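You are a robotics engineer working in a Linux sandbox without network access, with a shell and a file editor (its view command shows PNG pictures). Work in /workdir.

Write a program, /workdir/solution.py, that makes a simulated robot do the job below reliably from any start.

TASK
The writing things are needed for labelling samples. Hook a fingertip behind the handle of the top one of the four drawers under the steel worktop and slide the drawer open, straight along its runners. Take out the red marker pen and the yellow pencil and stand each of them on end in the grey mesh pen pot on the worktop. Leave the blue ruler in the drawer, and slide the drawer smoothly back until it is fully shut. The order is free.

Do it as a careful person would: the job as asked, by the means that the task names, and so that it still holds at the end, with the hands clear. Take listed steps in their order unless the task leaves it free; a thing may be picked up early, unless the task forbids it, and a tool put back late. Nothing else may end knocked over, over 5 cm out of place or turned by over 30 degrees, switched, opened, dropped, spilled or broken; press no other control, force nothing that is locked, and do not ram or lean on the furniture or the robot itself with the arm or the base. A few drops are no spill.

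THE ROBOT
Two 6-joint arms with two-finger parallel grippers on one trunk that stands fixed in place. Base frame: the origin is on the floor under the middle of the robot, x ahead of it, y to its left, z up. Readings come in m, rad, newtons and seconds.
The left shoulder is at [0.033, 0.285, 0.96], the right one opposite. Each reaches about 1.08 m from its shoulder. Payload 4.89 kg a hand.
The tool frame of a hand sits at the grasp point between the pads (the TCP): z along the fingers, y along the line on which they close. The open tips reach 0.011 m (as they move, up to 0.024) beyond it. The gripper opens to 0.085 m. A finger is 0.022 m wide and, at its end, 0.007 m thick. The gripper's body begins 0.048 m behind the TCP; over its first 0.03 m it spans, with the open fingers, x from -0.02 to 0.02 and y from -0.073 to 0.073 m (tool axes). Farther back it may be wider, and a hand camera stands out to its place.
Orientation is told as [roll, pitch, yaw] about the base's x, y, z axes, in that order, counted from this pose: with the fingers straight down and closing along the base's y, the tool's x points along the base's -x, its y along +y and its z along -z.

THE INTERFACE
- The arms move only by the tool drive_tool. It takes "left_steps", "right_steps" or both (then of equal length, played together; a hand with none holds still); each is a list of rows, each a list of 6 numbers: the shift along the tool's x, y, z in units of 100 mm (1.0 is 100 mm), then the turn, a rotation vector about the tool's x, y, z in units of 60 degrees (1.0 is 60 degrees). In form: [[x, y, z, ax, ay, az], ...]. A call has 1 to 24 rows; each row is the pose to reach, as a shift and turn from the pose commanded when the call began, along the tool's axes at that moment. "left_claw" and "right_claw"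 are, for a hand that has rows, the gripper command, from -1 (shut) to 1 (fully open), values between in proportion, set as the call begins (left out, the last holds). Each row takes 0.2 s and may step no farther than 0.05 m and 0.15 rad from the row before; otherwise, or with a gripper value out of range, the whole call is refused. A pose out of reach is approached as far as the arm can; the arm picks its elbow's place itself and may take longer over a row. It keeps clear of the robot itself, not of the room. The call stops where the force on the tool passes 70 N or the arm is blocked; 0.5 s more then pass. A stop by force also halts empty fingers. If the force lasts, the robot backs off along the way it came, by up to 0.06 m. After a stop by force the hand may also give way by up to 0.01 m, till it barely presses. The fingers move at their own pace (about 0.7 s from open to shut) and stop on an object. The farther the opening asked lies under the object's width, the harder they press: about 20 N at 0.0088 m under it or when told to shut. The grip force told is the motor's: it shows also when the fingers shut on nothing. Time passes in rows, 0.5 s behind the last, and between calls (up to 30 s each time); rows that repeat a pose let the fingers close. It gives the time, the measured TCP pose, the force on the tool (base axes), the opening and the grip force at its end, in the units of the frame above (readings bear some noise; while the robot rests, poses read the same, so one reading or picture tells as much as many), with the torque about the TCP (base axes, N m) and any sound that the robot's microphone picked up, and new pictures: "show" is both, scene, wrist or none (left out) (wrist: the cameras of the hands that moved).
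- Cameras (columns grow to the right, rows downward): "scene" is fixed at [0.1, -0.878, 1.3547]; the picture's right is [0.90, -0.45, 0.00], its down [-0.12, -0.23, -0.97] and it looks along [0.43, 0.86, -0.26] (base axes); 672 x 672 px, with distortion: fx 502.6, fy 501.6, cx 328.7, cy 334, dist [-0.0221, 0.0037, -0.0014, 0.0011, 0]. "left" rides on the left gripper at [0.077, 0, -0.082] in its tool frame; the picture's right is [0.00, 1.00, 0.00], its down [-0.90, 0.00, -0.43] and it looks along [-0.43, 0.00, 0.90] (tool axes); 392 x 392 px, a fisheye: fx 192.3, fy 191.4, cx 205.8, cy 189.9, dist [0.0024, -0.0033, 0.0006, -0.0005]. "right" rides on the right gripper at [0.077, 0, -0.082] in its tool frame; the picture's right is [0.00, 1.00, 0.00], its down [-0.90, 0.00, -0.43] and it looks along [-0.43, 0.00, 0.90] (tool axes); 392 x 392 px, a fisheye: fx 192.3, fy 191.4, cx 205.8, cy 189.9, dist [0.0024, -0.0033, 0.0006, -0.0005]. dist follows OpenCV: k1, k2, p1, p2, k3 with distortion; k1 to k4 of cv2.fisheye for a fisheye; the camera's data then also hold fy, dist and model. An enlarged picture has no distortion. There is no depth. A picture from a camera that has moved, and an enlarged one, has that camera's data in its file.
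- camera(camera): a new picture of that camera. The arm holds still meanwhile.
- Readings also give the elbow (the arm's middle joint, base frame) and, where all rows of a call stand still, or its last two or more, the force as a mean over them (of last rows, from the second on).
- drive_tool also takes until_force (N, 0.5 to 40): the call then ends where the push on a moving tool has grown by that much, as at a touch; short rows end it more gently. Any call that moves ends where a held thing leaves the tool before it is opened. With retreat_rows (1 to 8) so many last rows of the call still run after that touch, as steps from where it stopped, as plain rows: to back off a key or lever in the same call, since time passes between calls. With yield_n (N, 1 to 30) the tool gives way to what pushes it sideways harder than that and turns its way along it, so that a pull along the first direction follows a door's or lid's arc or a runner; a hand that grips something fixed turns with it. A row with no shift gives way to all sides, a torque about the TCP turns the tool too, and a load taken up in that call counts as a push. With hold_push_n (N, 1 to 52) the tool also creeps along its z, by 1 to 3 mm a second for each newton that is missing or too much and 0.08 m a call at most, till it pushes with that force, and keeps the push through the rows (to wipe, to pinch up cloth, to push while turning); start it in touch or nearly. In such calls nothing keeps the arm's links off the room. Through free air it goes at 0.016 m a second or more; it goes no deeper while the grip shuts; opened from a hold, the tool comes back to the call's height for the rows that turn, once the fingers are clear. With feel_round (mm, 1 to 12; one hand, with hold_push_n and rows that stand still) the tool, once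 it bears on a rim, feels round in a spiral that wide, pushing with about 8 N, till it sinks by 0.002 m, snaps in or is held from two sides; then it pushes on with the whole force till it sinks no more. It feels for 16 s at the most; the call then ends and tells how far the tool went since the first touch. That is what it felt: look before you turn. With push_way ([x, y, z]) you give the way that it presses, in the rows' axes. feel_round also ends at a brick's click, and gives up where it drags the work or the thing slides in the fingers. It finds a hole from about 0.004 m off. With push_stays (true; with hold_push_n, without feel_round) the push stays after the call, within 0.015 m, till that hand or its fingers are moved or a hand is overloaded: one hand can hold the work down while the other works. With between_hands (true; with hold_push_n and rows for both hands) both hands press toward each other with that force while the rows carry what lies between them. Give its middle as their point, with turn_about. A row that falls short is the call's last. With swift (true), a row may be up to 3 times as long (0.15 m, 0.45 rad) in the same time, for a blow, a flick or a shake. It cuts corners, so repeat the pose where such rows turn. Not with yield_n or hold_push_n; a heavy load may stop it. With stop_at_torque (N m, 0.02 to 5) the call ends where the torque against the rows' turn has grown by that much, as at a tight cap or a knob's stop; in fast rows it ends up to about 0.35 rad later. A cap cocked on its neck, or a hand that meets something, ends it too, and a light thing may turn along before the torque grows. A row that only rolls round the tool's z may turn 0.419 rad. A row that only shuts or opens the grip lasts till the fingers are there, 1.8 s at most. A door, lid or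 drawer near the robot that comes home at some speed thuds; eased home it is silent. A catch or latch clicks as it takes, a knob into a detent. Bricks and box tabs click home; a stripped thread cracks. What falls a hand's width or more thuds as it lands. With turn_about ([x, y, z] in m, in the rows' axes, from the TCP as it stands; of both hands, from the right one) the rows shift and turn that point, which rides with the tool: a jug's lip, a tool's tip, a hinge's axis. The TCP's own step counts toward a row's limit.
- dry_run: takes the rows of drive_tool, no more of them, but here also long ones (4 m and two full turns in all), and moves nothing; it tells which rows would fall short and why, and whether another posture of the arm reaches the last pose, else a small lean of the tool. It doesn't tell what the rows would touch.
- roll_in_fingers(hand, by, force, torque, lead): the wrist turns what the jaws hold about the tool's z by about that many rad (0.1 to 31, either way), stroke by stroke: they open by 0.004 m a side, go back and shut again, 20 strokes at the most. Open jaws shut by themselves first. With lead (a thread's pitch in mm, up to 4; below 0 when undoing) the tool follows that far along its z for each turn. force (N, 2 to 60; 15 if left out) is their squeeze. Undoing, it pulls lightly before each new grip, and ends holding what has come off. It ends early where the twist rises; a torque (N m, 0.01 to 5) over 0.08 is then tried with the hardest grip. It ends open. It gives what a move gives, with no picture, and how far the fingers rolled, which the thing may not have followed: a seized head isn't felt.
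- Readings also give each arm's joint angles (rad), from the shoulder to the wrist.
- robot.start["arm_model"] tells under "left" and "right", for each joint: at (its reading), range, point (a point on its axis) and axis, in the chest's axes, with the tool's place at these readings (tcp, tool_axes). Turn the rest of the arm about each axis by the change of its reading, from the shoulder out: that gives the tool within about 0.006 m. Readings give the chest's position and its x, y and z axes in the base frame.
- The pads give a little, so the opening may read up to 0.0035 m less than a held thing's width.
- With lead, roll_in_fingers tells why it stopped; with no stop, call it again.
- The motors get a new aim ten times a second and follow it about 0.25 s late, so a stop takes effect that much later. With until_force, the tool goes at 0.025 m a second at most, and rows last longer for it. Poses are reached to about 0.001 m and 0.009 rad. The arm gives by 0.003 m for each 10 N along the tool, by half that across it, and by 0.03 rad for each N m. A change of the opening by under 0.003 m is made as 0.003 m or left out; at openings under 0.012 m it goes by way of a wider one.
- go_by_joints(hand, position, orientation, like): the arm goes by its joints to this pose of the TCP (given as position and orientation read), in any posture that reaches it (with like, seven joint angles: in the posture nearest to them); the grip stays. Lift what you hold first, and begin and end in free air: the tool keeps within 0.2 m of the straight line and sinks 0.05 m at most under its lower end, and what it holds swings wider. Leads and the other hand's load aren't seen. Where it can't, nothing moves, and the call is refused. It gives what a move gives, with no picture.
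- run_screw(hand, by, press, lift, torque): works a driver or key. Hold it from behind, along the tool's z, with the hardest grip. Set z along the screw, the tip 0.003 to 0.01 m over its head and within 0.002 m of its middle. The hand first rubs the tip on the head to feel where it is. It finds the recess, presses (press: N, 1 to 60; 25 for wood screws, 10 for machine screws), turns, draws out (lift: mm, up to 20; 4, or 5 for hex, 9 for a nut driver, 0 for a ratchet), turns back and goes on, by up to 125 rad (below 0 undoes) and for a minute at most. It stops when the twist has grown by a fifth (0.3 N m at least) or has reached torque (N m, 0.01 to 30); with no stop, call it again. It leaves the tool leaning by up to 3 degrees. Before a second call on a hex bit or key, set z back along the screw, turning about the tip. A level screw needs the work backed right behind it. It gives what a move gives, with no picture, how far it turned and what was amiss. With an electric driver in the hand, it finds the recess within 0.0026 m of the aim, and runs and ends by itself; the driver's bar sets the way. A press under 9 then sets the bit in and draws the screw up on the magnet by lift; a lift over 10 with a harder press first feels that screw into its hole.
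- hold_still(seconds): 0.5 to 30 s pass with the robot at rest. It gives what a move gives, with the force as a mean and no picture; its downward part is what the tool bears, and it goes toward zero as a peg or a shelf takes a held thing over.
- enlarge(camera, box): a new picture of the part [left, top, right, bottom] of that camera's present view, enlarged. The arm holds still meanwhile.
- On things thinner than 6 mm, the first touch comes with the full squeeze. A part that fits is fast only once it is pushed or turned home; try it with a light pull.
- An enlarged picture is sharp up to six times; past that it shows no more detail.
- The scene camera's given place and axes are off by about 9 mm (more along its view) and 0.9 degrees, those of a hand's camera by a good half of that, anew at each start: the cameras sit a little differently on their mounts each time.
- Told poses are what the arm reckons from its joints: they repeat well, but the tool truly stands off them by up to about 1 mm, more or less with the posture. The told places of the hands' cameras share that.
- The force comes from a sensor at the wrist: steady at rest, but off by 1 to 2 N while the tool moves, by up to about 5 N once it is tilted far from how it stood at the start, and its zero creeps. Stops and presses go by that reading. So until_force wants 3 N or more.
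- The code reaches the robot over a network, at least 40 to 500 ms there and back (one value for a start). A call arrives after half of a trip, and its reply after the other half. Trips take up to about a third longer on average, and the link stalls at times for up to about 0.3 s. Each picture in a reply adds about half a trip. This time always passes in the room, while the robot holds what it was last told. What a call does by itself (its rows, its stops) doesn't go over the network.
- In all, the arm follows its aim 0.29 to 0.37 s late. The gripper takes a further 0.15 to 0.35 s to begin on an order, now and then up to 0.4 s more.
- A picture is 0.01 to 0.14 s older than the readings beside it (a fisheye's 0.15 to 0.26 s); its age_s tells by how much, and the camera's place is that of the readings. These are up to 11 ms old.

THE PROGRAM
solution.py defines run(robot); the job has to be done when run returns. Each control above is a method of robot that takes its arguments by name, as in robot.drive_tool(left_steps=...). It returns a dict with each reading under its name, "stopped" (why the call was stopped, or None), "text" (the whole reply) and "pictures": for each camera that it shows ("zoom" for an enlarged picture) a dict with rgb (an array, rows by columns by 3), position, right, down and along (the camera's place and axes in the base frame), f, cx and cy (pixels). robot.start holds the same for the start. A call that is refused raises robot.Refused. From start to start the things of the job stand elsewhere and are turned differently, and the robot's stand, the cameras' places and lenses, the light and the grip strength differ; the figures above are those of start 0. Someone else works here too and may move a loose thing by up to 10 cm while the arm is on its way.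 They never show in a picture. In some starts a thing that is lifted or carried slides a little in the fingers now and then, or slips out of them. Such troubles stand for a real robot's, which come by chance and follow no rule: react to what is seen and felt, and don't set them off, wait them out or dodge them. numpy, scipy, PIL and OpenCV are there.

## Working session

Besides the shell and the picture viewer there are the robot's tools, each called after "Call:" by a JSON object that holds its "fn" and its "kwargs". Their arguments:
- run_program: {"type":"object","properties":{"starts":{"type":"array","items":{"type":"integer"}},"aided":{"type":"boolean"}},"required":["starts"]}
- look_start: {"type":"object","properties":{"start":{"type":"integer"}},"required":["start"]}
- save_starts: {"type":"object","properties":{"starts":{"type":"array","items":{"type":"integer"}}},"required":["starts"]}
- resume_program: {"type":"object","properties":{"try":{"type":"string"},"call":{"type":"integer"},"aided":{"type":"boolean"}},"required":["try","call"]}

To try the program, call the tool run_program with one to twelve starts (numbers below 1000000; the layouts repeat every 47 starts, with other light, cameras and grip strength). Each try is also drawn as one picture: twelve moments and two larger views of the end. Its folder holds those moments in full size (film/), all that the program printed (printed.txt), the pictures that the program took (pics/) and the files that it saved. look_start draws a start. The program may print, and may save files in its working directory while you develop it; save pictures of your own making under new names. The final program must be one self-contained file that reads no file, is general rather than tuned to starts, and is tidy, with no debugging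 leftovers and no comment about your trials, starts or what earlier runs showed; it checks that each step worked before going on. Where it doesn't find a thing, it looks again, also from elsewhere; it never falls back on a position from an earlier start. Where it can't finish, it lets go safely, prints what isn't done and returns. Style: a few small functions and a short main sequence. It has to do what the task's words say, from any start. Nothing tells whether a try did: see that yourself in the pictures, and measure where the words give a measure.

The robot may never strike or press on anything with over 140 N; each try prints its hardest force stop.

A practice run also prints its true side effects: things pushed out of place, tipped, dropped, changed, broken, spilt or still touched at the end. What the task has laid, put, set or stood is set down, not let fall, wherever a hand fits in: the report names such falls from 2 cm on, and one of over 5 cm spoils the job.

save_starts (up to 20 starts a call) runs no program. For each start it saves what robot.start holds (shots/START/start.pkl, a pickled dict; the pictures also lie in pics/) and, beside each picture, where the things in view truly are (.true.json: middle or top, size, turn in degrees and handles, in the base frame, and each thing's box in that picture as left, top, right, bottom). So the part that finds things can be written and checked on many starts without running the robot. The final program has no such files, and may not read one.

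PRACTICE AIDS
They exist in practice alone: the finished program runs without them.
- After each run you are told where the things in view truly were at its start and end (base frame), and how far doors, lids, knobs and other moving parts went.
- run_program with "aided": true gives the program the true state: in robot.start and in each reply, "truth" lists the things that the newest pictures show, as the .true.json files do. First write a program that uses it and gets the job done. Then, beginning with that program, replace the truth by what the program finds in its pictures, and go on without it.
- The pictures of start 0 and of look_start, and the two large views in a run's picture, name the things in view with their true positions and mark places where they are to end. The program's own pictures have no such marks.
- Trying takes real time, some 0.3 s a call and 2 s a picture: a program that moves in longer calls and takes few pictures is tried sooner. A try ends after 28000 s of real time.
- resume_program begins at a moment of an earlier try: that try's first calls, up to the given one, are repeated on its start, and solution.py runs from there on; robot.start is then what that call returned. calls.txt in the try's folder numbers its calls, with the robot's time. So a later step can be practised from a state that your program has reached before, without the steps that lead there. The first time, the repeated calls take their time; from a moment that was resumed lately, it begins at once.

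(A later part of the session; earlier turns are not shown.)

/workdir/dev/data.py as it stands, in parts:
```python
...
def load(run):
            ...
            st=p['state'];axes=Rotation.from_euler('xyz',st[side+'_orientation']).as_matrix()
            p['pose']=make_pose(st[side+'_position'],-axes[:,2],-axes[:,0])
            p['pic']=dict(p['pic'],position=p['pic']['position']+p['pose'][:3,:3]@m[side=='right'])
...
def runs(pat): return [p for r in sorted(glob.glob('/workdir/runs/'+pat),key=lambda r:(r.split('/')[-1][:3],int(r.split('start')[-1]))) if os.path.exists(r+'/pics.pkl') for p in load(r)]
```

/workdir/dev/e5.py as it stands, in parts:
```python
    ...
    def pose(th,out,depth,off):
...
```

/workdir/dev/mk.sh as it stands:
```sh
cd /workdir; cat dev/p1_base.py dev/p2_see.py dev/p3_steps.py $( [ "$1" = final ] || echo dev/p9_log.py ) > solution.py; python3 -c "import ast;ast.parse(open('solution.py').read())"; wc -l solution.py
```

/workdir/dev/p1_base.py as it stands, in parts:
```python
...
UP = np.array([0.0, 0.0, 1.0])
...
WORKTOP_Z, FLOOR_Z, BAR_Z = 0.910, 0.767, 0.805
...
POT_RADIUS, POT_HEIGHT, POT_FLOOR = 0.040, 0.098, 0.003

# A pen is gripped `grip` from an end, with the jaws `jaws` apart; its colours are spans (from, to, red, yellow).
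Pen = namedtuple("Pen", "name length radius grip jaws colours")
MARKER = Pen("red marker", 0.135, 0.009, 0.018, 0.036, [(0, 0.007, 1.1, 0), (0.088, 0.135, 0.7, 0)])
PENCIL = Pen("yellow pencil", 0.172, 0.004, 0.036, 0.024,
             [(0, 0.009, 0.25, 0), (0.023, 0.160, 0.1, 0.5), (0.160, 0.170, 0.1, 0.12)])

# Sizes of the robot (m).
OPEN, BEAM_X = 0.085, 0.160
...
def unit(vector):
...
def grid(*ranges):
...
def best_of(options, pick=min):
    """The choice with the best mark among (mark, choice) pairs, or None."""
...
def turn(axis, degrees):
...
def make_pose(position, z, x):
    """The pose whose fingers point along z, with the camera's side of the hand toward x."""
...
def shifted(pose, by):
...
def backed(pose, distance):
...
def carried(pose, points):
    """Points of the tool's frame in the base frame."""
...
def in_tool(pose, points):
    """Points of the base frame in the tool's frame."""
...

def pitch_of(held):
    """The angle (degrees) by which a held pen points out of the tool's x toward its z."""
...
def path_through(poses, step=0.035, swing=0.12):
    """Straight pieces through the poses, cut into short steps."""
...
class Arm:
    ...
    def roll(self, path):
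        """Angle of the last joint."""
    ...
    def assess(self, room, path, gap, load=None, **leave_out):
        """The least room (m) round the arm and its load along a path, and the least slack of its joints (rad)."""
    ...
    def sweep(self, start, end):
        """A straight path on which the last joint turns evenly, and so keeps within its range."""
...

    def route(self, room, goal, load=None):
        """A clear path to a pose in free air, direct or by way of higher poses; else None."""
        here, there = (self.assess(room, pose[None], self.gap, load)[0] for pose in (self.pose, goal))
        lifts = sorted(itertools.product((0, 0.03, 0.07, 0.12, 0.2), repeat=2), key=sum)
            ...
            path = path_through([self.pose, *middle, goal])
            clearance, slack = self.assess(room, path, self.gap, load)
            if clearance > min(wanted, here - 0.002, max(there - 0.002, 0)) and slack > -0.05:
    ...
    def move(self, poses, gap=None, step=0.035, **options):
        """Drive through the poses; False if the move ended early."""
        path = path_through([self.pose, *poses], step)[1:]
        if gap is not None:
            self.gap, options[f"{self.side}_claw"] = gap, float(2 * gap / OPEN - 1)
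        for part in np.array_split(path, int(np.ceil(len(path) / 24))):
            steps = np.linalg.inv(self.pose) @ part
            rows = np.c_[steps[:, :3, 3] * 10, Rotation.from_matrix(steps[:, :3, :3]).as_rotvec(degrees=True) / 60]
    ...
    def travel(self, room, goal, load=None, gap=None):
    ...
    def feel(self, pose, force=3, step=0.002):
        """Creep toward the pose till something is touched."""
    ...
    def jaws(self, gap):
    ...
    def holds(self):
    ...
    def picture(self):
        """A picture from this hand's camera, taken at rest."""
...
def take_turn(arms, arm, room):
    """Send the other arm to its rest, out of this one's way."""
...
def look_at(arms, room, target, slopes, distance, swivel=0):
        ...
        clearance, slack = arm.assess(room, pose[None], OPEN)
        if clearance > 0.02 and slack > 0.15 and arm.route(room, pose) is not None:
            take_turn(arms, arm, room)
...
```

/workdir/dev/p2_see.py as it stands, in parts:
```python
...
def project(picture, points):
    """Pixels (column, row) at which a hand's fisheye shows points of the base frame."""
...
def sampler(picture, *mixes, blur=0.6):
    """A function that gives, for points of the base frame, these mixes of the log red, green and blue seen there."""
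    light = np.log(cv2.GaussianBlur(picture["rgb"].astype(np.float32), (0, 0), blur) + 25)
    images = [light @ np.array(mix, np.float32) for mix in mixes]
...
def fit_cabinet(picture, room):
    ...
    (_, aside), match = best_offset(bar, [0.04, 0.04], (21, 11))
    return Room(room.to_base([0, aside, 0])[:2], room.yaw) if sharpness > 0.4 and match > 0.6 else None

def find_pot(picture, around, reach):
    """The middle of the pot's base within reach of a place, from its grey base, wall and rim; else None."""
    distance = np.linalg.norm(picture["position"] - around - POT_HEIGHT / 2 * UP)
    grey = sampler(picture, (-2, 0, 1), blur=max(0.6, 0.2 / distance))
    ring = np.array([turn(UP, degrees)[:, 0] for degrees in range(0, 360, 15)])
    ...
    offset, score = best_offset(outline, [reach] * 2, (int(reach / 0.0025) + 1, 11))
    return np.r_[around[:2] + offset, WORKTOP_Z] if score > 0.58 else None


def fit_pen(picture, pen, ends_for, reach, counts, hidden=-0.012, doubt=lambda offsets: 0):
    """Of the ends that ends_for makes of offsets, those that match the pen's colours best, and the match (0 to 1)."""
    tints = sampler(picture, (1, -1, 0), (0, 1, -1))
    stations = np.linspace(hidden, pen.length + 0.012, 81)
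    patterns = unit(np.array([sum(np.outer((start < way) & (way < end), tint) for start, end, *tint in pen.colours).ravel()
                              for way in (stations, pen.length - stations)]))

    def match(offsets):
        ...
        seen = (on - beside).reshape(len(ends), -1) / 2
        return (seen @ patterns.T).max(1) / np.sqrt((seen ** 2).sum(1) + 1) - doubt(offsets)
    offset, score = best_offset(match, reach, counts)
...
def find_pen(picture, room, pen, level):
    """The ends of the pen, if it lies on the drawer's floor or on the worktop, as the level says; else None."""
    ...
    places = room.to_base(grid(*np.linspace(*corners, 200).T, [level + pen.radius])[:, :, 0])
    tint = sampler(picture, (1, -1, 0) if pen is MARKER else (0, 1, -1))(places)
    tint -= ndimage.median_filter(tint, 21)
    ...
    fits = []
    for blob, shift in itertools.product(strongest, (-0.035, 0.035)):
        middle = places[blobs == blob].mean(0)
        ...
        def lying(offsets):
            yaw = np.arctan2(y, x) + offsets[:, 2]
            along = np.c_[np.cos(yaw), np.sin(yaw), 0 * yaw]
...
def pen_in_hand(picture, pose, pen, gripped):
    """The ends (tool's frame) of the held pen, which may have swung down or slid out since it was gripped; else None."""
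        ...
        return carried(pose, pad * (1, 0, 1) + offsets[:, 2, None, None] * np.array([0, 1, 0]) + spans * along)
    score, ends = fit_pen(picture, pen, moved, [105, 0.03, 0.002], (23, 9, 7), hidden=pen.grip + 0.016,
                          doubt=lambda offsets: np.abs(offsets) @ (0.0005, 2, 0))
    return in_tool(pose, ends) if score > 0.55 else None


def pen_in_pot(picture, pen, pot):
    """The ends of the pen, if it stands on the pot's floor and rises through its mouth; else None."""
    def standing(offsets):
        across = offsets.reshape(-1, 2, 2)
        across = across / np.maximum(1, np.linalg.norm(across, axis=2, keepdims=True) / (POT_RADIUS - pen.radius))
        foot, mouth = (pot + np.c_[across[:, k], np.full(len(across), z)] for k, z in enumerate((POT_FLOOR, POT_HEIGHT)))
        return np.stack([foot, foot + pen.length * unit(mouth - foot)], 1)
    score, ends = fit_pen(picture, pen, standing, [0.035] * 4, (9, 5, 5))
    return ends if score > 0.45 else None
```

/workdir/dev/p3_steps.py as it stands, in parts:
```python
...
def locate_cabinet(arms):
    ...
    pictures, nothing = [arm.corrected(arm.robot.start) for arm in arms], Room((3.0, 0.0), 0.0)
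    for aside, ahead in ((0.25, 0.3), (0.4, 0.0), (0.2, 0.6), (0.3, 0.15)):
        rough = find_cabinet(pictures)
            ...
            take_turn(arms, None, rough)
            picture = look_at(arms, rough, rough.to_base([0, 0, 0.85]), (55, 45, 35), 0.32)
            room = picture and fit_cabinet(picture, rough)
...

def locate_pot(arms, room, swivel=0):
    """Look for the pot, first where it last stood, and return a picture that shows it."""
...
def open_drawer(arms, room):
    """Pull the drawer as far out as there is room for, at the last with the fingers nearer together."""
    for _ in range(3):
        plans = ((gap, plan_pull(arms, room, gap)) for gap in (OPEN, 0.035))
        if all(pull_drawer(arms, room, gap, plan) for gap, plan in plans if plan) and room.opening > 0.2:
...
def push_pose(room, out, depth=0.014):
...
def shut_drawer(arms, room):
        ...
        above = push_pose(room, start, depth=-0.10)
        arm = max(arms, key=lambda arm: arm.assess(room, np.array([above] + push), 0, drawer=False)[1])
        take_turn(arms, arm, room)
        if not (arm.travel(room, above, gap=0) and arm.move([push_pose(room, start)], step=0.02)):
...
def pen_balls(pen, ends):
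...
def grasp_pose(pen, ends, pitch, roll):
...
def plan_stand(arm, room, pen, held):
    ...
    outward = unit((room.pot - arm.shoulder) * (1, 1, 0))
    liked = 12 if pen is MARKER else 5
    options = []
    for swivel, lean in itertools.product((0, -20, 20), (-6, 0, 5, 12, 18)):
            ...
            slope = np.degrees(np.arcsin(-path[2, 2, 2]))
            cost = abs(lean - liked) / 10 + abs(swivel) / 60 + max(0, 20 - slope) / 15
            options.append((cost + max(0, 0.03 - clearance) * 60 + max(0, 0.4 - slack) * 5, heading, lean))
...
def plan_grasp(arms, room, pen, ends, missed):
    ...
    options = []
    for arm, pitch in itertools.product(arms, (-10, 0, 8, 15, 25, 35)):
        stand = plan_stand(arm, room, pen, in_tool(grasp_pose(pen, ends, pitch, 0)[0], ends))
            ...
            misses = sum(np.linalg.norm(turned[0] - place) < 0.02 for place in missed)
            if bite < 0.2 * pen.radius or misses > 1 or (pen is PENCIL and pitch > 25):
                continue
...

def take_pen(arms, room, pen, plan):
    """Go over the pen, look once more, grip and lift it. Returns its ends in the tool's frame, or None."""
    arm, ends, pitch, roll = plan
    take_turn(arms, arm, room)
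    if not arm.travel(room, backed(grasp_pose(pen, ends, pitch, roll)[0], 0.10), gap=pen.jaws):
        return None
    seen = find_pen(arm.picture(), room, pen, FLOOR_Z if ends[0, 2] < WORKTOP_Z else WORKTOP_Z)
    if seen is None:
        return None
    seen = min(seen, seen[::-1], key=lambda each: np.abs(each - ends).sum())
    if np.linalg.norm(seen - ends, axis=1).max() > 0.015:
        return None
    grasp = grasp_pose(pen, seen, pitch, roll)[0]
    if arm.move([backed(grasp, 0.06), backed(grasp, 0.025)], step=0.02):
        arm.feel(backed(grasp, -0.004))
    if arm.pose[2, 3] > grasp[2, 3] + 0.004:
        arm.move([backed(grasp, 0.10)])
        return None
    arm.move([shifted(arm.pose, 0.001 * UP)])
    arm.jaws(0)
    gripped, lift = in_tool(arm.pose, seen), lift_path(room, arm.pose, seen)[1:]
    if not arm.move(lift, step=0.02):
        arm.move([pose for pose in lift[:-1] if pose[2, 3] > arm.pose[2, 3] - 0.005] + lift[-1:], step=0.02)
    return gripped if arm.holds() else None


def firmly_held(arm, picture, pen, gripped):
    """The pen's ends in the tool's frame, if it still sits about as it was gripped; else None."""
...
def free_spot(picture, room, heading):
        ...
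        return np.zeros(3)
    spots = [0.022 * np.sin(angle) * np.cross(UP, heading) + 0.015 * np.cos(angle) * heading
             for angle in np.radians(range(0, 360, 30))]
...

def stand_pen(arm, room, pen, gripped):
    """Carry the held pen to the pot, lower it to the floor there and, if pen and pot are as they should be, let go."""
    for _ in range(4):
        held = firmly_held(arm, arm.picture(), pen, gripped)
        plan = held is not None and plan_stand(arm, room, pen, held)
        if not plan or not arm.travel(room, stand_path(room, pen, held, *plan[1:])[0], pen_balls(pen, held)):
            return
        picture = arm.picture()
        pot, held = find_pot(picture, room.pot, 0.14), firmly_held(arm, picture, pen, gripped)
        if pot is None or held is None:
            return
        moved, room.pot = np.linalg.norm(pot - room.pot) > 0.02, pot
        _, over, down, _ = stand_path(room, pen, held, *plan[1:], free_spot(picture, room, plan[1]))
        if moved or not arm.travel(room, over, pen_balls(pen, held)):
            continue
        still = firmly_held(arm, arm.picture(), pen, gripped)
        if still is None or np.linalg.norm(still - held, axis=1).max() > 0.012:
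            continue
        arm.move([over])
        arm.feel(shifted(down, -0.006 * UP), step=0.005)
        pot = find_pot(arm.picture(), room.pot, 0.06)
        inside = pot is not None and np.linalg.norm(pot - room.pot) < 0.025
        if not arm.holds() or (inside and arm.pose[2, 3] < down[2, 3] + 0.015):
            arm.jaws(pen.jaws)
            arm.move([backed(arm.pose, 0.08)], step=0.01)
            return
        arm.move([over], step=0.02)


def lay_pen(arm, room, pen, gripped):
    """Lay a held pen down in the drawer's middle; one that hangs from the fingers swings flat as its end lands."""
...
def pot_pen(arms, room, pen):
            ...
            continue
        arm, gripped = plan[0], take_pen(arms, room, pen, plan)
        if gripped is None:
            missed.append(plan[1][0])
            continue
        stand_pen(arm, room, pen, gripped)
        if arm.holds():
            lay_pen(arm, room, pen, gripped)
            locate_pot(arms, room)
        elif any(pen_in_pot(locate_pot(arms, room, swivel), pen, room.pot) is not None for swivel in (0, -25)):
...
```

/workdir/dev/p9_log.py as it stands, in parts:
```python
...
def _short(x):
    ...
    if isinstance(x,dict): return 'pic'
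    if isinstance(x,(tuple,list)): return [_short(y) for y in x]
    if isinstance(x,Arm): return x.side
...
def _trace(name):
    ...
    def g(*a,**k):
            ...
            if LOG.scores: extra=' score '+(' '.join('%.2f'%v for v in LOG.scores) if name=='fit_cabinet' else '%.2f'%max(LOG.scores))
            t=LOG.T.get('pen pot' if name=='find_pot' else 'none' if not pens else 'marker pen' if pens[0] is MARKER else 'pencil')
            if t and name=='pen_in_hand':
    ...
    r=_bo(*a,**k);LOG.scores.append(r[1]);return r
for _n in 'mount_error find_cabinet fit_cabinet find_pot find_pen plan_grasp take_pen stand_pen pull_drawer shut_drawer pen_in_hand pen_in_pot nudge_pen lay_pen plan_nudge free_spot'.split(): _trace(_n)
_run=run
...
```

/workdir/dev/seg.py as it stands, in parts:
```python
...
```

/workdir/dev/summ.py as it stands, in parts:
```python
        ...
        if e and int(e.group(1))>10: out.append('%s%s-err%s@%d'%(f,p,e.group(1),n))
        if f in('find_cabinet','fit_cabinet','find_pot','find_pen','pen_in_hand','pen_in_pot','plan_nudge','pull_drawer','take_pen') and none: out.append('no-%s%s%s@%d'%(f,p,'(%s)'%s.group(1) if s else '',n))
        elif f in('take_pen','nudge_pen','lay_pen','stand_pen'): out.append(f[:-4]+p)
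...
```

```bash
cd /workdir; cat > dev/t_pot.py <<'E'
exec(open('/workdir/dev/data.py').read())
import sys
P=runs('011_*')+runs('012_*')+runs('013_*')
def potof(p): return np.r_[p['T']['pen pot']['centre'][:2],0.91] if 'pen pot' in p['T'] else None
sel=[];cnt={}
for p in P:
    if 'pose' not in p or p['zoom'] or potof(p) is None: continue
    d=np.linalg.norm(p['pic']['position']-potof(p)-0.05*UP)
    if not 0.2<d<0.6 or not('stand_pen' in p['who'] or 'locate_pot' in p['who']): continue
    k=(p['run'],p['who'],round(d/0.05));cnt[k]=cnt.get(k,0)+1
    if cnt[k]<=1: sel.append(p)
def terms(picture,bases,mix):
    distance = np.linalg.norm(picture["position"] - bases.mean(0) - POT_HEIGHT / 2 * UP)
    grey = sampler(picture, mix, blur=max(0.6, 0.2 / distance))
    ring = np.array([turn(UP, degrees)[:, 0] for degrees in range(0, 360, 15)])
    heights = np.tile(np.linspace(0.02, 0.08, 6), 2)[:, None] * UP
    base=bases[:,None]
    sides = unit(np.cross(base - picture["position"], UP)) * np.repeat([1, -1], 6)[:, None]
    rim = base + (POT_HEIGHT - 0.003) * UP + 0.039 * ring
    off_rim = 0.007 * unit(np.cross(rim - picture["position"], np.cross(UP, ring)))
    c = [grey(base + 0.003 * UP + 0.037 * ring) - grey(base + 0.003 * UP + 0.047 * ring),
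                     grey(base + heights + 0.036 * sides) - grey(base + heights + 0.044 * sides),
                     grey(rim) - (grey(rim + off_rim) + grey(rim - off_rim)) / 2]
    return np.array([np.maximum(np.tanh(10 * each).mean(1), 0.01) for each in c]).T
off=grid(np.arange(-0.2,0.2,0.004),np.arange(-0.2,0.2,0.004),[0.0]).reshape(-1,3)
near=np.linalg.norm(off,axis=1)<0.012;far=np.linalg.norm(off,axis=1)>0.05
print(len(sel))
for mix in [(-2,0,1),(-3,0,2),(-4,0,3.5)]:
    R=[]
    for p in sel:
        t=terms(p['pic'],potof(p)+off,mix);s=np.cbrt(t.prod(1));i=np.argmax(s*near);R.append((s[i],(s*far).max(),p['run'],p['n'],np.round(t[i],2).tolist()))
    R.sort();print(mix,'true',[(round(r[0],2),round(r[1],2),*r[2:]) for r in R[:4]],'\n   false',sorted([round(r[1],2) for r in R])[-6:],'least margin',sorted(round(r[0]-r[1],2) for r in R)[:4])
E
timeout 550 python3 dev/t_pot.py 2>&1 | sed 's/np.float64//g; s/np.float32//g'
```

```text
131
(-2, 0, 1) true [((0.01), (0.21), '011_start4', 73, [0.009999999776482582, 0.009999999776482582, 0.009999999776482582]), ((0.01), (0.44), '013_start5', 31, [0.009999999776482582, 0.009999999776482582, 0.009999999776482582]), ((0.02), (0.21), '013_start18', 35, [0.009999999776482582, 0.009999999776482582, 0.05000000074505806]), ((0.02), (0.36), '013_start15', 61, [0.009999999776482582, 0.009999999776482582, 0.07999999821186066])] 
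   false [(0.49), (0.5), (0.5), (0.51), (0.51), (0.52)] least margin [(-0.43), (-0.4), (-0.38), (-0.36)]
(-3, 0, 2) true [((0.01), (0.45), '013_start5', 31, [0.009999999776482582, 0.009999999776482582, 0.009999999776482582]), ((0.01), (0.23), '011_start4', 73, [0.009999999776482582, 0.009999999776482582, 0.019999999552965164]), ((0.02), (0.38), '013_start15', 61, [0.009999999776482582, 0.009999999776482582, 0.07999999821186066]), ((0.02), (0.23), '013_start18', 35, [0.009999999776482582, 0.05000000074505806, 0.019999999552965164])] 
   false [(0.52), (0.52), (0.53), (0.53), (0.55), (0.57)] least margin [(-0.44), (-0.41), (-0.4), (-0.4)]
(-4, 0, 3.5) true [((0.01), (0.26), '011_start4', 73, [0.009999999776482582, 0.009999999776482582, 0.019999999552965164]), ((0.02), (0.37), '013_start15', 61, [0.009999999776482582, 0.009999999776482582, 0.05000000074505806]), ((0.02), (0.39), '011_start1', 29, [0.009999999776482582, 0.009999999776482582, 0.07999999821186066]), ((0.02), (0.5), '013_start5', 31, [0.009999999776482582, 0.11999999731779099, 0.009999999776482582])] 
   false [(0.53), (0.54), (0.54), (0.55), (0.56), (0.62)] least margin [(-0.48), (-0.45), (-0.45), (-0.43)]
```

```bash
cd /workdir; python3 - <<'E'
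s=open('dev/t_pot.py').read()
s=s.replace("    k=(p['run']","    if unit(potof(p)+0.05*UP-p['pic']['position'])@p['pic']['along']<0.85: continue\n    k=(p['run']")
s=s.replace("np.round(t[i],2).tolist()","np.round(t[i].astype(float),2).tolist()").replace("[(-2,0,1),(-3,0,2),(-4,0,3.5)]","[(-2,0,1),(-3,0,2),(-1.5,0,0.3),(-4,0,3.5)]").replace("R[:4]","R[:5]")
open('dev/t_pot.py','w').write(s)
E
timeout 550 python3 dev/t_pot.py 2>&1 | sed 's/np.float64//g; s/np.float32//g; s/[()]//g'
```

```text
56
-2, 0, 1 true [0.36, 0.36, '013_start21', 8, [0.96, 0.91, 0.05], 0.42, 0.55, '011_start1', 69, [0.51, 0.47, 0.31], 0.52, 0.54, '011_start5', 63, [0.43, 0.99, 0.34], 0.55, 0.38, '013_start20', 33, [0.42, 0.97, 0.41], 0.56, 0.38, '013_start20', 149, [0.43, 0.96, 0.42]] 
   false [0.49, 0.5, 0.5, 0.51, 0.54, 0.55] least margin [-0.12, -0.02, 0.0, 0.16]
-3, 0, 2 true [0.43, 0.55, '011_start1', 69, [0.53, 0.51, 0.3], 0.48, 0.37, '013_start21', 8, [0.98, 0.94, 0.12], 0.54, 0.4, '013_start20', 33, [0.45, 0.99, 0.35], 0.55, 0.4, '013_start20', 149, [0.45, 0.99, 0.38], 0.57, 0.57, '011_start5', 63, [0.81, 0.99, 0.23]] 
   false [0.52, 0.53, 0.53, 0.55, 0.57, 0.57] least margin [-0.12, 0.0, 0.1, 0.14]
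-1.5, 0, 0.3 true [0.21, 0.36, '013_start21', 8, [0.92, 1.0, 0.01], 0.47, 0.56, '011_start1', 69, [0.48, 0.81, 0.26], 0.52, 0.53, '011_start5', 63, [0.4, 0.98, 0.36], 0.54, 0.45, '011_start1', 31, [0.3, 0.99, 0.53], 0.55, 0.42, '013_start20', 33, [0.37, 0.93, 0.47]] 
   false [0.45, 0.45, 0.48, 0.53, 0.54, 0.56] least margin [-0.15, -0.1, -0.01, 0.09]
-4, 0, 3.5 true [0.47, 0.46, '011_start1', 69, [0.72, 0.74, 0.19], 0.61, 0.36, '013_start21', 8, [0.97, 0.89, 0.27], 0.65, 0.37, '013_start20', 149, [0.67, 0.9, 0.45], 0.67, 0.41, '013_start20', 33, [0.64, 0.92, 0.5], 0.73, 0.53, '011_start5', 63, [0.87, 0.99, 0.45]] 
   false [0.53, 0.53, 0.54, 0.55, 0.56, 0.62] least margin [0.01, 0.2, 0.26, 0.26]
```

```bash
cd /workdir; python3 dev/showp.py /tmp/m.png 392 4 013_start21:8 011_start1:69 011_start5:63 013_start17:5; sed -i 's/\[(-2,0,1),(-3,0,2),(-1.5,0,0.3),(-4,0,3.5)\]/[(-4,0,4),(-5.5,0,5),(-3,0,2.7),(-3,-1,3.6)]/' dev/t_pot.py; timeout 550 python3 dev/t_pot.py 2>&1 | sed 's/np.float64//g; s/np.float32//g; s/[()]//g'; python3 dev/seg.py 013_start17 0 12 | grep '#'
```

```text
56
-4, 0, 4 true [0.57, 0.31, '013_start21', 8, [0.86, 0.66, 0.33], 0.58, 0.35, '013_start15', 48, [0.9, 0.78, 0.28], 0.61, 0.56, '013_start5', 46, [0.75, 0.67, 0.45], 0.65, 0.49, '011_start8', 76, [0.72, 0.94, 0.41], 0.67, 0.37, '013_start16', 44, [0.69, 0.94, 0.46]] 
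   false [0.53, 0.54, 0.54, 0.56, 0.56, 0.57] least margin [0.05, 0.16, 0.23, 0.23]
-5.5, 0, 5 true [0.56, 0.47, '011_start1', 69, [0.76, 0.89, 0.26], 0.66, 0.39, '013_start21', 8, [0.99, 0.93, 0.32], 0.74, 0.46, '013_start20', 149, [0.73, 0.95, 0.59], 0.76, 0.58, '011_start5', 63, [0.89, 0.99, 0.5], 0.76, 0.52, '011_start8', 76, [0.73, 1.0, 0.61]] 
   false [0.56, 0.56, 0.58, 0.58, 0.59, 0.63] least margin [0.09, 0.18, 0.25, 0.26]
-3, 0, 2.7 true [0.51, 0.39, '011_start1', 69, [0.8, 0.77, 0.22], 0.56, 0.32, '013_start21', 8, [0.92, 0.77, 0.25], 0.68, 0.36, '013_start20', 149, [0.69, 0.92, 0.49], 0.69, 0.37, '013_start20', 33, [0.67, 0.93, 0.53], 0.72, 0.42, '011_start8', 76, [0.73, 0.94, 0.53]] 
   false [0.45, 0.51, 0.52, 0.52, 0.53, 0.59] least margin [0.13, 0.24, 0.27, 0.29]
-3, -1, 3.6 true [0.51, 0.42, '011_start1', 69, [0.75, 0.84, 0.22], 0.6, 0.35, '013_start21', 8, [0.96, 0.85, 0.26], 0.68, 0.37, '013_start20', 149, [0.68, 0.92, 0.5], 0.7, 0.4, '013_start20', 33, [0.66, 0.94, 0.54], 0.73, 0.51, '011_start5', 63, [0.87, 0.98, 0.47]] 
   false [0.51, 0.52, 0.54, 0.54, 0.54, 0.61] least margin [0.09, 0.23, 0.25, 0.29]
  # mount_error [] -> [0.001,0.006,-0.000]
  # mount_error [] -> [0.000,0.005,-0.000]
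  # find_cabinet [] -> [[0.88,0.115,0.0],0.0]
  # fit_cabinet [] -> None score 0.76 0.53
  # find_cabinet [] -> [[0.875,0.115,0.0],0.0]
```

View /tmp/m.png

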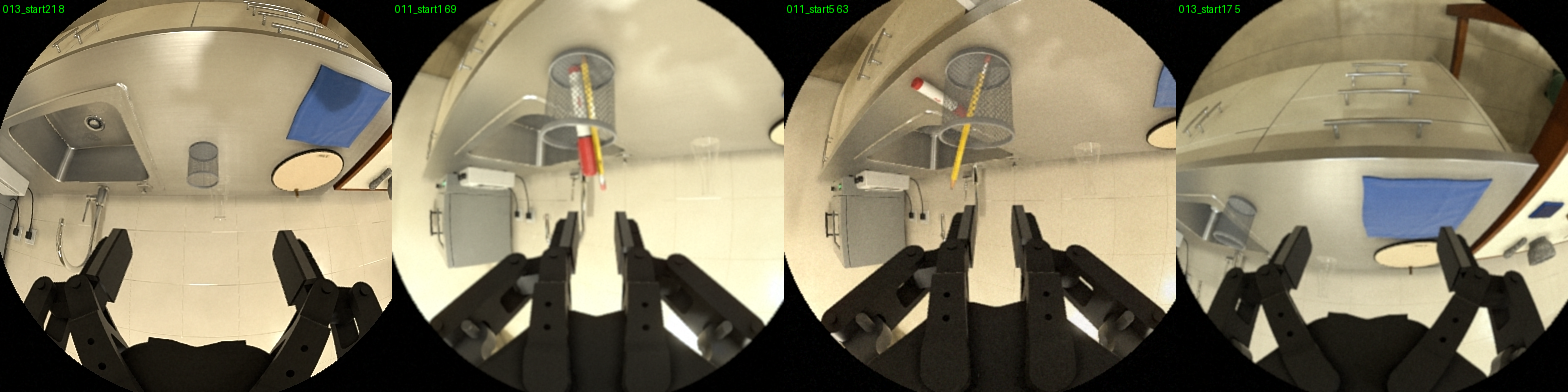

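```bash
cd /workdir; cat > dev/off.py <<'E'
exec(open('/workdir/dev/data.py').read()); exec(open('/workdir/dev/p3_steps.py').read())
class A(Arm):
    def __init__(s,side):
        s.side=side;s.sign=1 if side=='left' else -1;s.shoulder=np.array([0.06,0.42*s.sign,0.96]);s.gap=OPEN
        s.rest=make_pose([0.44, 0.61 * s.sign, 1.33], -UP, [-1, -s.sign, 0]);s.pose=s.rest
arms=[A('left'),A('right')]
E
cat > /tmp/d4.py <<'E'
exec(open('/workdir/dev/off.py').read())
P=load('runs/013_start14');p=P[-1]
room=p['room'];room.opening=0.44;room.pot=np.array([0.947,-0.077,0.91]);room.pot_top=0.177
arms[1].pose=p['pose']
start = room.opening + 0.014
places = 0.02 + max(start - 0.02, 0) * (1 + np.cos(np.linspace(0.12, np.pi - 0.25, 24))) / 2
push = [push_pose(room, place) for place in places]
above = push_pose(room, start, depth=-0.10);print(above[:3,3])
for arm in arms:
    print(arm.side,arm.assess(room, np.array([above] + push), 0, drawer=False),arm.assess(room,above[None],OPEN),arm.assess(room,above[None],0),np.round(arm.roll(np.array([arm.pose,above])),2))
    for f,l in((0,0),(0,.07),(.07,.07),(0,.2),(.2,.2)):
        middle = arm.sweep(shifted(arm.pose, f * UP), shifted(above, l * UP));path=path_through([arm.pose, *middle, above]);print('  ',f,l,np.round(arm.assess(room,path,OPEN),3))
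E
python3 /tmp/d4.py
```

```text
[0.2214409 0.164     0.9179025]
left (np.float64(0.04614285149464208), np.float64(-0.027481861179793565)) (np.float64(0.10640054744663184), np.float64(0.10337654661716922)) (np.float64(0.09755785414555879), np.float64(0.10337654661716922)) [-0.  -0.7]
   0 0 [0.106 0.103]
   0 0.07 [0.106 0.103]
   0.07 0.07 [0.106 0.103]
   0 0.2 [0.106 0.103]
   0.2 0.2 [ 0.106 -0.2  ]
right (np.float64(0.009999999999999992), np.float64(0.8537261224739652)) (np.float64(0.0004999999999999796), np.float64(0.9161307204085833)) (np.float64(0.009999999999999992), np.float64(0.9161307204085833)) [0.24 1.18]
   0 0 [0.    0.707]
   0 0.07 [0.    0.707]
   0.07 0.07 [0.    0.488]
   0 0.2 [0.    0.707]
   0.2 0.2 [ 0.  -0.2]
```

```bash
cd /workdir; cat > dev/ed.py <<'E'
def sub(f,a,b):
    f='/workdir/dev/'+{1:'p1_base.py',2:'p2_see.py',3:'p3_steps.py',9:'p9_log.py'}[f]
    s=open(f).read();assert s.count(a)==1,(f,a,s.count(a));open(f,'w').write(s.replace(a,b))
def func(f,name,b):
    import re
    f='/workdir/dev/'+{1:'p1_base.py',2:'p2_see.py',3:'p3_steps.py'}[f]
    s=open(f).read();m=re.search(r'^def %s\(.*?(?=^\S|\Z)'%name,s,re.S|re.M);i=m.start()
    m2=re.search(r'\n\n\n\S|\n*\Z',s[i:]);open(f,'w').write(s[:i]+b.strip('\n')+s[i+m2.start():])
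E
python3 - <<'E'
exec(open('/workdir/dev/ed.py').read())
sub(1,'''# A pen is gripped `grip` from an end, with the jaws `jaws` apart; its colours are spans (from, to, red, yellow).
Pen = namedtuple("Pen", "name length radius grip jaws colours")
MARKER = Pen("red marker", 0.135, 0.009, 0.018, 0.036, [(0, 0.007, 1.1, 0), (0.088, 0.135, 0.7, 0)])
PENCIL = Pen("yellow pencil", 0.172, 0.004, 0.036, 0.024,
             [(0, 0.009, 0.25, 0), (0.023, 0.160, 0.1, 0.5), (0.160, 0.170, 0.1, 0.12)])
''','''# A pen is gripped `grip` from an end, with the jaws `jaws` apart and the hand at one of the `pitches`, and is stood
# at about `lean` (degrees). It stands out in the `tint`; its colours are spans (from, to, redness, yellowness).
Pen = namedtuple("Pen", "name length radius grip jaws pitches lean tint colours")
RED, YELLOW = (1, -1, 0), (0, 1, -1)
MARKER = Pen("red marker", 0.135, 0.009, 0.018, 0.036, (-10, 0, 8, 15, 25, 35), 12, RED,
             [(0, 0.007, 1.1, 0), (0.088, 0.135, 0.7, 0)])
PENCIL = Pen("yellow pencil", 0.172, 0.004, 0.036, 0.024, (-10, 0, 8, 15, 25), 5, YELLOW,
             [(0, 0.009, 0.25, 0), (0.023, 0.160, 0.1, 0.5), (0.160, 0.170, 0.1, 0.12)])
''')
sub(1,'''def pitch_of(held):''','''def mirrored(pen):
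    """The same pen, told from its other end."""
    return pen._replace(colours=[(pen.length - end, pen.length - start, *tint) for start, end, *tint in pen.colours])


def pitch_of(held):''')
sub(1,'''    def route(self, room, goal, load=None):''','''    def route(self, room, goal, gap, load=None):''')
sub(1,"pose[None], self.gap, load)[0] for","pose[None], gap, load)[0] for")
sub(1,"self.assess(room, path, self.gap, load)","self.assess(room, path, gap, load)")
sub(1,'''        if gap is not None:
            self.gap = max(gap, self.gap)
        path = self.route(room, goal, load)
''','''        path = self.route(room, goal, self.gap if gap is None else gap, load)
''')
sub(1,"arm.route(room, pose) is not None","arm.route(room, pose, OPEN) is not None")
sub(2,"match > 0.6","match > 0.35")
sub(2,"sampler(picture, (-2, 0, 1), blur","sampler(picture, (-4.5, 0, 4.15), blur")
sub(2,"score > 0.58 else None\n",'''score > 0.55 else None


def mesh_in_view(picture, pot):
    """Whether a picture from right beside the pot shows its mesh, both to the left and to the right."""
    light = np.log(picture["rgb"].mean(2) + 25)
    grain = ndimage.gaussian_filter(np.abs(ndimage.gaussian_filter(light, 0.8) - ndimage.gaussian_filter(light, 2.5)), 2)
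    near = POT_RADIUS * unit((picture["position"] - pot) * (1, 1, 0))
    strips = [pot + turn(UP, degrees) @ near + np.outer(np.linspace(0.05, 0.08, 10), UP) for degrees in (-45, 45)]
    return np.median(ndimage.map_coordinates(grain, project(picture, np.array(strips))[::-1], order=1), 1).min() > 0.016
''')
sub(2,"sampler(picture, (1, -1, 0), (0, 1, -1))","sampler(picture, RED, YELLOW)")
sub(2,'''    patterns = unit(np.array([sum(np.outer((start < way) & (way < end), tint) for start, end, *tint in pen.colours).ravel()
                              for way in (stations, pen.length - stations)]))
''','''    pattern = sum(np.outer((start < stations) & (stations < end), tint) for start, end, *tint in pen.colours)
''')
sub(2,"(seen @ patterns.T).max(1) / np","seen @ unit(pattern.ravel()) / np")
sub(2,"(1, -1, 0) if pen is MARKER else (0, 1, -1))","pen.tint)")
sub(2,"for blob, shift in itertools.product(strongest, (-0.035, 0.035)):","for blob, shift, way in itertools.product(strongest, (-0.035, 0.035), (0, np.pi)):")
sub(2,"np.arctan2(y, x) + offsets","np.arctan2(y, x) + way + offsets")
sub(2,'''    score, ends = fit_pen(picture, pen, standing, [0.035] * 4, (9, 5, 5))
    return ends if score > 0.45 else None''','''    fits = [fit_pen(picture, way, standing, [0.035] * 4, (9, 5, 5)) for way in (pen, mirrored(pen))]
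    return best_of([fit for fit in fits if fit[0] > 0.45], max)''')
sub(3,'''    for aside, ahead in ((0.25, 0.3), (0.4, 0.0), (0.2, 0.6), (0.3, 0.15)):''','''    for slope, aside, ahead in ((55, 0.25, 0.3), (45, 0.4, 0.0), (60, 0.2, 0.6), (35, 0.3, 0.15)):''')
sub(3,"(55, 45, 35), 0.32)","(slope, 45, 35), 0.32)")
sub(3,'''    for _ in range(3):
        start = room.opening + 0.014''','''    for choice in (max, max, min, max):
        start = room.opening + 0.014''')
sub(3,'''        arm = max(arms, key=lambda arm: arm.assess(room, np.array([above] + push), 0, drawer=False)[1])
''','''        ease = [np.multiply(arm.assess(room, np.array([above] + push), 0, drawer=False), (20, 1)).min() for arm in arms]
        arm = best_of(zip(ease, arms), choice)
''')
sub(3,"    liked = 12 if pen is MARKER else 5\n","")
sub(3,"abs(lean - liked)","abs(lean - pen.lean)")
sub(3,"itertools.product(arms, (-10, 0, 8, 15, 25, 35))","itertools.product(arms, pen.pitches)")
sub(3," or (pen is PENCIL and pitch > 25)","")
func(3,'take_pen','''
def take_pen(arms, room, pen, plan):
    """Go over the pen, look once more, grip and lift it. Returns it and its ends in the tool's frame, or None."""
    arm, ends, pitch, roll = plan
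    level, leeway = (FLOOR_Z, 0.004) if ends[0, 2] < WORKTOP_Z else (WORKTOP_Z, 0.009)  # up there it may lie on cloth
    take_turn(arms, arm, room)
    if not arm.travel(room, backed(grasp_pose(pen, ends, pitch, roll)[0], 0.10), gap=pen.jaws):
        return None
    seen = find_pen(arm.picture(), room, pen, level)
    if seen is not None and (seen[1] - seen[0]) @ (ends[1] - ends[0]) < 0:
        pen, seen = mirrored(pen), seen[::-1]
    if seen is None or np.linalg.norm(seen - ends, axis=1).max() > 0.015:
        return None
    grasp = grasp_pose(pen, seen, pitch, roll)[0]
    if arm.move([backed(grasp, 0.06), backed(grasp, 0.025)], step=0.02):
        arm.feel(backed(grasp, -0.004))
    if arm.pose[2, 3] > grasp[2, 3] + leeway:
        arm.move([backed(grasp, 0.10)])
        return None
    arm.move([shifted(arm.pose, 0.001 * UP)])
    arm.jaws(0)
    gripped, lift = in_tool(arm.pose, seen), lift_path(room, arm.pose, seen)[1:]
    if not arm.move(lift, step=0.02):
        arm.move([pose for pose in lift[:-1] if pose[2, 3] > arm.pose[2, 3] - 0.005] + lift[-1:], step=0.02)
    return (pen, gripped) if arm.holds() else None
''')
func(3,'firmly_held','''
def firmly_held(arm, picture, pen, gripped, leeway=0.045):
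    """The pen's ends in the tool's frame, if it still sits about as it was gripped; else None."""
    held = pen_in_hand(picture, arm.pose, pen, gripped) if arm.holds() else None
    return held if held is not None and np.linalg.norm(held - gripped, axis=1).max() < leeway else None
''')
sub(3,'''    spots = [0.022 * np.sin(angle) * np.cross(UP, heading) + 0.015 * np.cos(angle) * heading''','''    spots = [0.021 * np.sin(angle) * np.cross(UP, heading) + 0.012 * np.cos(angle) * heading''')
func(3,'stand_pen','''
def stand_pen(arm, room, pen, gripped):
    """Carry the held pen to the pot, lower it to the floor there and, if pen and pot are as they should be, let go."""
    held, lowered = firmly_held(arm, arm.picture(), pen, gripped, leeway=0.02), False
    for _ in range(4):
        plan = held is not None and plan_stand(arm, room, pen, held)
        if not plan or not arm.travel(room, stand_path(room, pen, held, *plan[1:])[0], pen_balls(pen, held)):
            return
        picture = arm.picture()
        pot, held = find_pot(picture, room.pot, 0.14), firmly_held(arm, picture, pen, gripped)
        if pot is None or held is None:
            return
        moved, room.pot = np.linalg.norm(pot - room.pot) > 0.03, pot
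        aim = *plan[1:], free_spot(picture, room, plan[1])
        if moved or not arm.travel(room, stand_path(room, pen, held, *aim)[1], pen_balls(pen, held)):
            continue
        held = firmly_held(arm, arm.picture(), pen, gripped)
        if held is None:
            return
        _, over, down, _ = stand_path(room, pen, held, *aim)
        arm.move([over], step=0.01)
        arm.feel(shifted(down, -0.006 * UP), step=0.005)
        landed = arm.pose[2, 3] < down[2, 3] + 0.015 and (lowered or mesh_in_view(arm.picture(), pot))
        if landed or not arm.holds():
            arm.jaws(pen.jaws)
            arm.move([backed(arm.pose, 0.08)], step=0.01)
            return
        lowered = True
        arm.move([over], step=0.02)
''')
sub(3,'''        arm, gripped = plan[0], take_pen(arms, room, pen, plan)
        if gripped is None:
            missed.append(plan[1][0])
            continue
        stand_pen(arm, room, pen, gripped)
        if arm.holds():
            lay_pen(arm, room, pen, gripped)
''','''        arm, hold = plan[0], take_pen(arms, room, pen, plan)
        if hold is None:
            missed.append(plan[1][0])
            continue
        stand_pen(arm, room, *hold)
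        if arm.holds():
            lay_pen(arm, room, *hold)
''')
sub(9,"pens[0] is MARKER","pens[0].name==MARKER.name")
sub(9," plan_nudge free_spot'"," plan_nudge free_spot mesh_in_view'")
sub(9,"    if isinstance(x,(tuple,list))","    if isinstance(x,Pen): return 'pen'\n    if isinstance(x,(tuple,list))")
E
sed -i "s/'pull_drawer','take_pen') and none/'pull_drawer','take_pen','mesh_in_view') and none/" dev/summ.py
sh dev/mk.sh
cat > dev/t_hand.py <<'E'
exec(open('/workdir/dev/off.py').read())
import sys,time
# replay the close look (direction) and every in-hand picture
res=[];dirs=[]
for r in sorted(glob.glob('/workdir/runs/'+sys.argv[1])):
    P=load(r);L=open(r+'/log.txt').read().split('\n');g={};n=0
    for l in L:
        if l[:3].strip().isdigit(): n=int(l[:3])
        m=re.match(r"\s+# take_pen \['(.*?)'\] -> (\[.*)",l)
        if m: g[n]=(MARKER if 'mark' in m[1] else PENCIL,np.array(eval(m[2])[1] if "'pen'" in m[2] else eval(m[2])))
    for n,(pen,gripped) in list(g.items())[:4]:
        look=[p for p in P if p['n']<n and p['who']=='take_pen'][-1];room=look['room'];room.opening=0.46
        t0=time.time();seen=find_pen(look['pic'],room,pen,FLOOR_Z);dt=time.time()-t0
        if in_tool(look['pose'],seen)[0,0]>in_tool(look['pose'],seen)[1,0]: pen=mirrored(pen)
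        name='marker pen' if 'mark' in pen.name else 'pencil';k=0
        for p in P:
            if p['n']<=n: continue
            if p['who'] not in('stand_pen','lay_pen') or k>=6: break
            if name not in p['T'] or p['T'][name]['foot_top_z'][0]<0.93 and p['pose'][2,3]>1.01: continue
            k+=1;h=pen_in_hand(p['pic'],p['pose'],pen,gripped)
            true=in_tool(p['pose'],np.array([p['T'][name]['centre']]))[0]-gripped.mean(0)
            res.append((p['run'],p['n'],pen.name[0],round(pitch_of(gripped)),np.round(true*1000).tolist(),None if h is None else np.round((h-gripped).mean(0)*1000).tolist()))
print(len(res),dt)
for x in res:
    if x[5] is None or abs(x[5][2]-x[4][2])>3.5 or abs(x[5][0]-x[4][0])>5 or abs(x[4][2])>5: print(x)
E
timeout 550 python3 dev/t_hand.py '013_*' | head -30
```

```text
973 solution.py
146 0.9857804775238037
('013_start11', 90, 'y', 15, [-1.0, 0.0, 4.0], [5.0, -1.0, 10.0])
('013_start17', 70, 'y', 8, [1.0, -0.0, -0.0], [9.0, -1.0, 10.0])
('013_start19', 39, 'r', 8, [4.0, 0.0, 7.0], [2.0, 1.0, 8.0])
('013_start19', 42, 'r', 8, [6.0, -0.0, 8.0], [5.0, 1.0, 10.0])
('013_start21', 34, 'r', 8, [-17.0, 1.0, 39.0], [-12.0, 0.0, 36.0])
('013_start21', 36, 'r', 8, [-17.0, 1.0, 39.0], [-12.0, 0.0, 36.0])
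```

```bash
cd /workdir; python3 dev/showp.py /tmp/m.png 392 4 013_start11:87,90 013_start17:67,70; python3 dev/seg.py 013_start17 62 71 | grep -E "camera|hand"
```

```text
 66 camera stand_pen [pencil [0.799,0.086,0.978] yaw -125.0 z [0.973,0.983]]
  # pen_in_hand [yellow pencil] -> [[-0.035,-0.000,0.017],[0.134,-0.000,0.042]] score 0.97 TRUEMOVE [1.0,-0.0,-0.0] SEENMOVE [0.0,0.0,0.0]
 70 camera stand_pen [pencil [0.892,-0.155,1.123] yaw 14.0 z [1.059,1.188]]
  # pen_in_hand [yellow pencil] -> [[-0.022,-0.001,0.012],[0.134,-0.001,0.083]] score 0.92 TRUEMOVE [1.0,-0.0,-0.0] SEENMOVE [7.0,-1.0,18.0]
```

View /tmp/m.png

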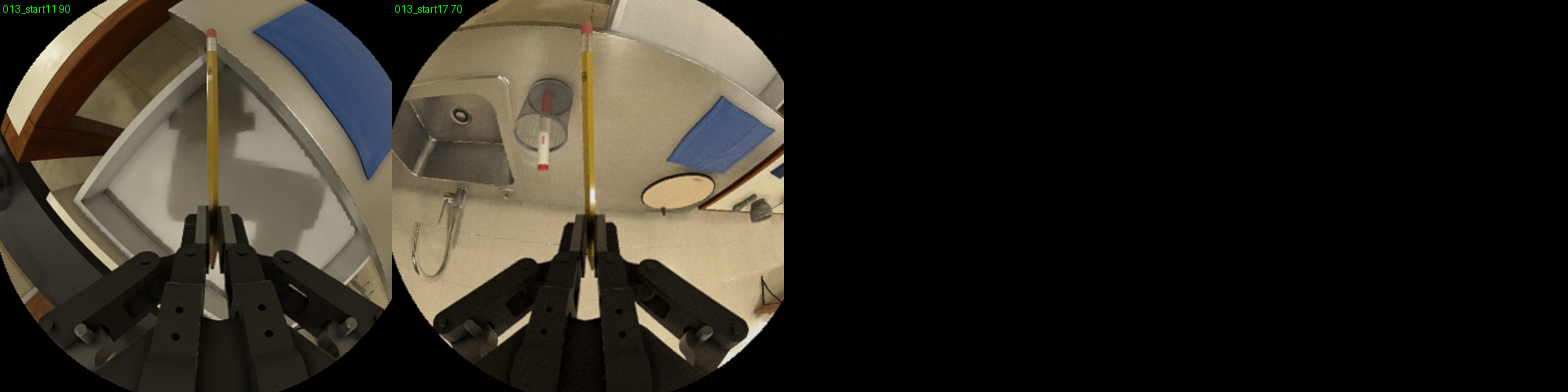

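```bash
cd /workdir; python3 - <<'E'
exec(open('/workdir/dev/ed.py').read())
sub(2,"counts, hidden=-0.012, doubt","counts, stations=None, doubt")
sub(2,"    stations = np.linspace(hidden, pen.length + 0.012, 81)\n","    if stations is None:\n        stations = np.linspace(-0.012, pen.length + 0.012, 81)\n")
sub(2,'''    score, ends = fit_pen(picture, pen, moved, [105, 0.03, 0.002], (23, 9, 7), hidden=pen.grip + 0.016,
                          doubt=lambda offsets: np.abs(offsets) @ (0.0005, 2, 0))''','''    free = pen.grip + 0.016 + (pen.length - pen.grip) * np.sqrt(np.linspace(0, 1, 81))  # closer toward the far end
    score, ends = fit_pen(picture, pen, moved, [105, 0.03, 0.002], (23, 9, 7), free,
                          doubt=lambda offsets: np.abs(offsets) @ (0.001, 3, 0))''')
E
sh dev/mk.sh; timeout 550 python3 dev/t_hand.py '013_*' | head -30
```

```text
975 solution.py
146 0.9551656246185303
('013_start11', 88, 'y', 15, [-1.0, 0.0, 4.0], [6.0, -1.0, 10.0])
('013_start11', 90, 'y', 15, [-1.0, 0.0, 4.0], [6.0, -1.0, 10.0])
('013_start12', 32, 'r', 8, [-3.0, -1.0, -1.0], [2.0, 1.0, 3.0])
('013_start15', 67, 'y', 0, [1.0, 0.0, 0.0], [5.0, -1.0, 8.0])
('013_start16', 67, 'y', 25, [0.0, -1.0, -1.0], [2.0, -0.0, 4.0])
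('013_start19', 39, 'r', 8, [4.0, 0.0, 7.0], [1.0, 0.0, 6.0])
('013_start19', 42, 'r', 8, [6.0, -0.0, 8.0], [4.0, 1.0, 8.0])
('013_start19', 157, 'y', 0, [3.0, -1.0, -1.0], [6.0, 1.0, 6.0])
('013_start21', 34, 'r', 8, [-17.0, 1.0, 39.0], [-14.0, 0.0, 29.0])
('013_start21', 36, 'r', 8, [-17.0, 1.0, 39.0], [-14.0, 0.0, 29.0])
```

```bash
cd /workdir; cat > dev/t_hand.py <<'E'
exec(open('/workdir/dev/off.py').read())
import sys,time
def collect(pat):
  out=[]
  for r in sorted(glob.glob('/workdir/runs/'+pat)):
    P=load(r);L=open(r+'/log.txt').read().split('\n');g={};n=0
    for l in L:
        if l[:3].strip().isdigit(): n=int(l[:3])
        m=re.match(r"\s+# take_pen \['(.*?)'\] -> (\[.*)",l)
        if m: g[n]=(MARKER if 'mark' in m[1] else PENCIL,np.array(eval(m[2])[1] if "'pen'" in m[2] else eval(m[2])))
    for n,(pen,gripped) in list(g.items())[:12]:
        look=[p for p in P if p['n']<n and p['who']=='take_pen'][-1];room=look['room'];room.opening=0.46
        seen=find_pen(look['pic'],room,pen,FLOOR_Z)
        if seen is None: continue
        flip=in_tool(look['pose'],seen)[0,0]>in_tool(look['pose'],seen)[1,0]
        name='marker pen' if 'mark' in pen.name else 'pencil';k=0
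        for p in P:
            if p['n']<=n: continue
            if p['who'] not in('stand_pen','lay_pen') or k>=3: break
            if name not in p['T'] or p['T'][name]['foot_top_z'][0]<0.93 and p['pose'][2,3]>1.01: continue
            k+=1;true=in_tool(p['pose'],np.array([p['T'][name]['centre']]))[0]-gripped.mean(0)
            out.append((p['run'],p['n'],name,flip,p['pic'],p['pose'],gripped,true))
  return out
if not os.path.exists('/tmp/hand.pkl'): pickle.dump(collect('01[23]_*'),open('/tmp/hand.pkl','wb'))
D=pickle.load(open('/tmp/hand.pkl','rb'));print(len(D))
def est(picture,pose,pen,gripped,power,a,b):
    pad = gripped[0] + pen.grip * unit(gripped[1] - gripped[0])
    def moved(offsets):
        pitch = np.radians(pitch_of(gripped) + np.abs(offsets[:, 0]))
        along = np.c_[np.cos(pitch), 0 * pitch, np.sin(pitch)][:, None]
        spans = np.abs(offsets[:, 1, None, None]) + np.array([[-pen.grip], [pen.length - pen.grip]])
        return carried(pose, pad * (1, 0, 1) + offsets[:, 2, None, None] * np.array([0, 1, 0]) + spans * along)
    free = pen.grip + 0.016 + (pen.length - pen.grip) * np.linspace(0, 1, 81)**power
    score, ends = fit_pen(picture, pen, moved, [105, 0.03, 0.002], (23, 9, 7), free, doubt=lambda offsets: np.abs(offsets) @ (a, b, 0))
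    return in_tool(pose,ends)
for power,a,b in eval(sys.argv[1]):
    bad=[]
    for run,n,name,flip,pic,pose,gripped,true in D:
        pen=MARKER if name!='pencil' else PENCIL;pen=mirrored(pen) if flip else pen
        e=(est(pic,pose,pen,gripped,power,a,b)-gripped).mean(0)
        if abs(e[2]-true[2])>0.004 or abs(e[0]-true[0])>0.006: bad.append('%s:%d%s t%d,%d e%d,%d'%(run[-2:],n,name[0],true[0]*1000,true[2]*1000,e[0]*1000,e[2]*1000))
    print(power,a,b,len(bad),bad[:9])
E
timeout 570 python3 dev/t_hand.py '[(1,.0005,2),(1,.0005,4),(1,.001,5),(.7,.0005,5),(.5,.0005,7)]'
```

```text
(no output)
```

```bash
cd /workdir; nproc; ls -la /tmp/hand.pkl; python3 - <<'E'
import pickle,time
exec(open('/workdir/dev/off.py').read())
D=pickle.load(open('/tmp/hand.pkl','rb'));print(len(D))
run,n,name,flip,pic,pose,gripped,true=D[0]
t=time.time();pen_in_hand(pic,pose,MARKER,gripped);print(time.time()-t)
E
```

```text
2
-rw-r--r-- 1 agent agent 85422856 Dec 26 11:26 /tmp/hand.pkl
185
0.6855640411376953
```

```bash
cd /workdir; export OMP_NUM_THREADS=1 OPENBLAS_NUM_THREADS=1; (timeout 500 python3 -u dev/t_hand.py '[(1,.0005,2),(1,.0005,4.5),(1,.001,6)]' > /tmp/a.txt &  timeout 500 python3 -u dev/t_hand.py '[(.7,.0005,5),(.5,.0005,7)]' > /tmp/b.txt; wait); cat /tmp/a.txt /tmp/b.txt
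```

```text
185
1 0.0005 2 0 []
1 0.0005 4.5 4 ['11:88p t0,4 e-18,27', '11:90p t0,4 e-26,31', '21:34m t-16,38 e-14,30', '21:36m t-16,38 e-14,30']
1 0.001 6 2 ['21:34m t-16,38 e-14,28', '21:36m t-16,38 e-14,28']
185
0.7 0.0005 5 5 ['11:90p t0,4 e-26,31', '19:561p t1,12 e0,8', '21:34m t-16,38 e-14,29', '21:36m t-16,38 e-14,29', '21:128p t-1,0 e0,3']
0.5 0.0005 7 5 ['11:90p t0,4 e-26,31', '19:561p t1,12 e0,8', '21:34m t-16,38 e-14,28', '21:36m t-16,38 e-14,28', '21:128p t-1,0 e0,3']
```

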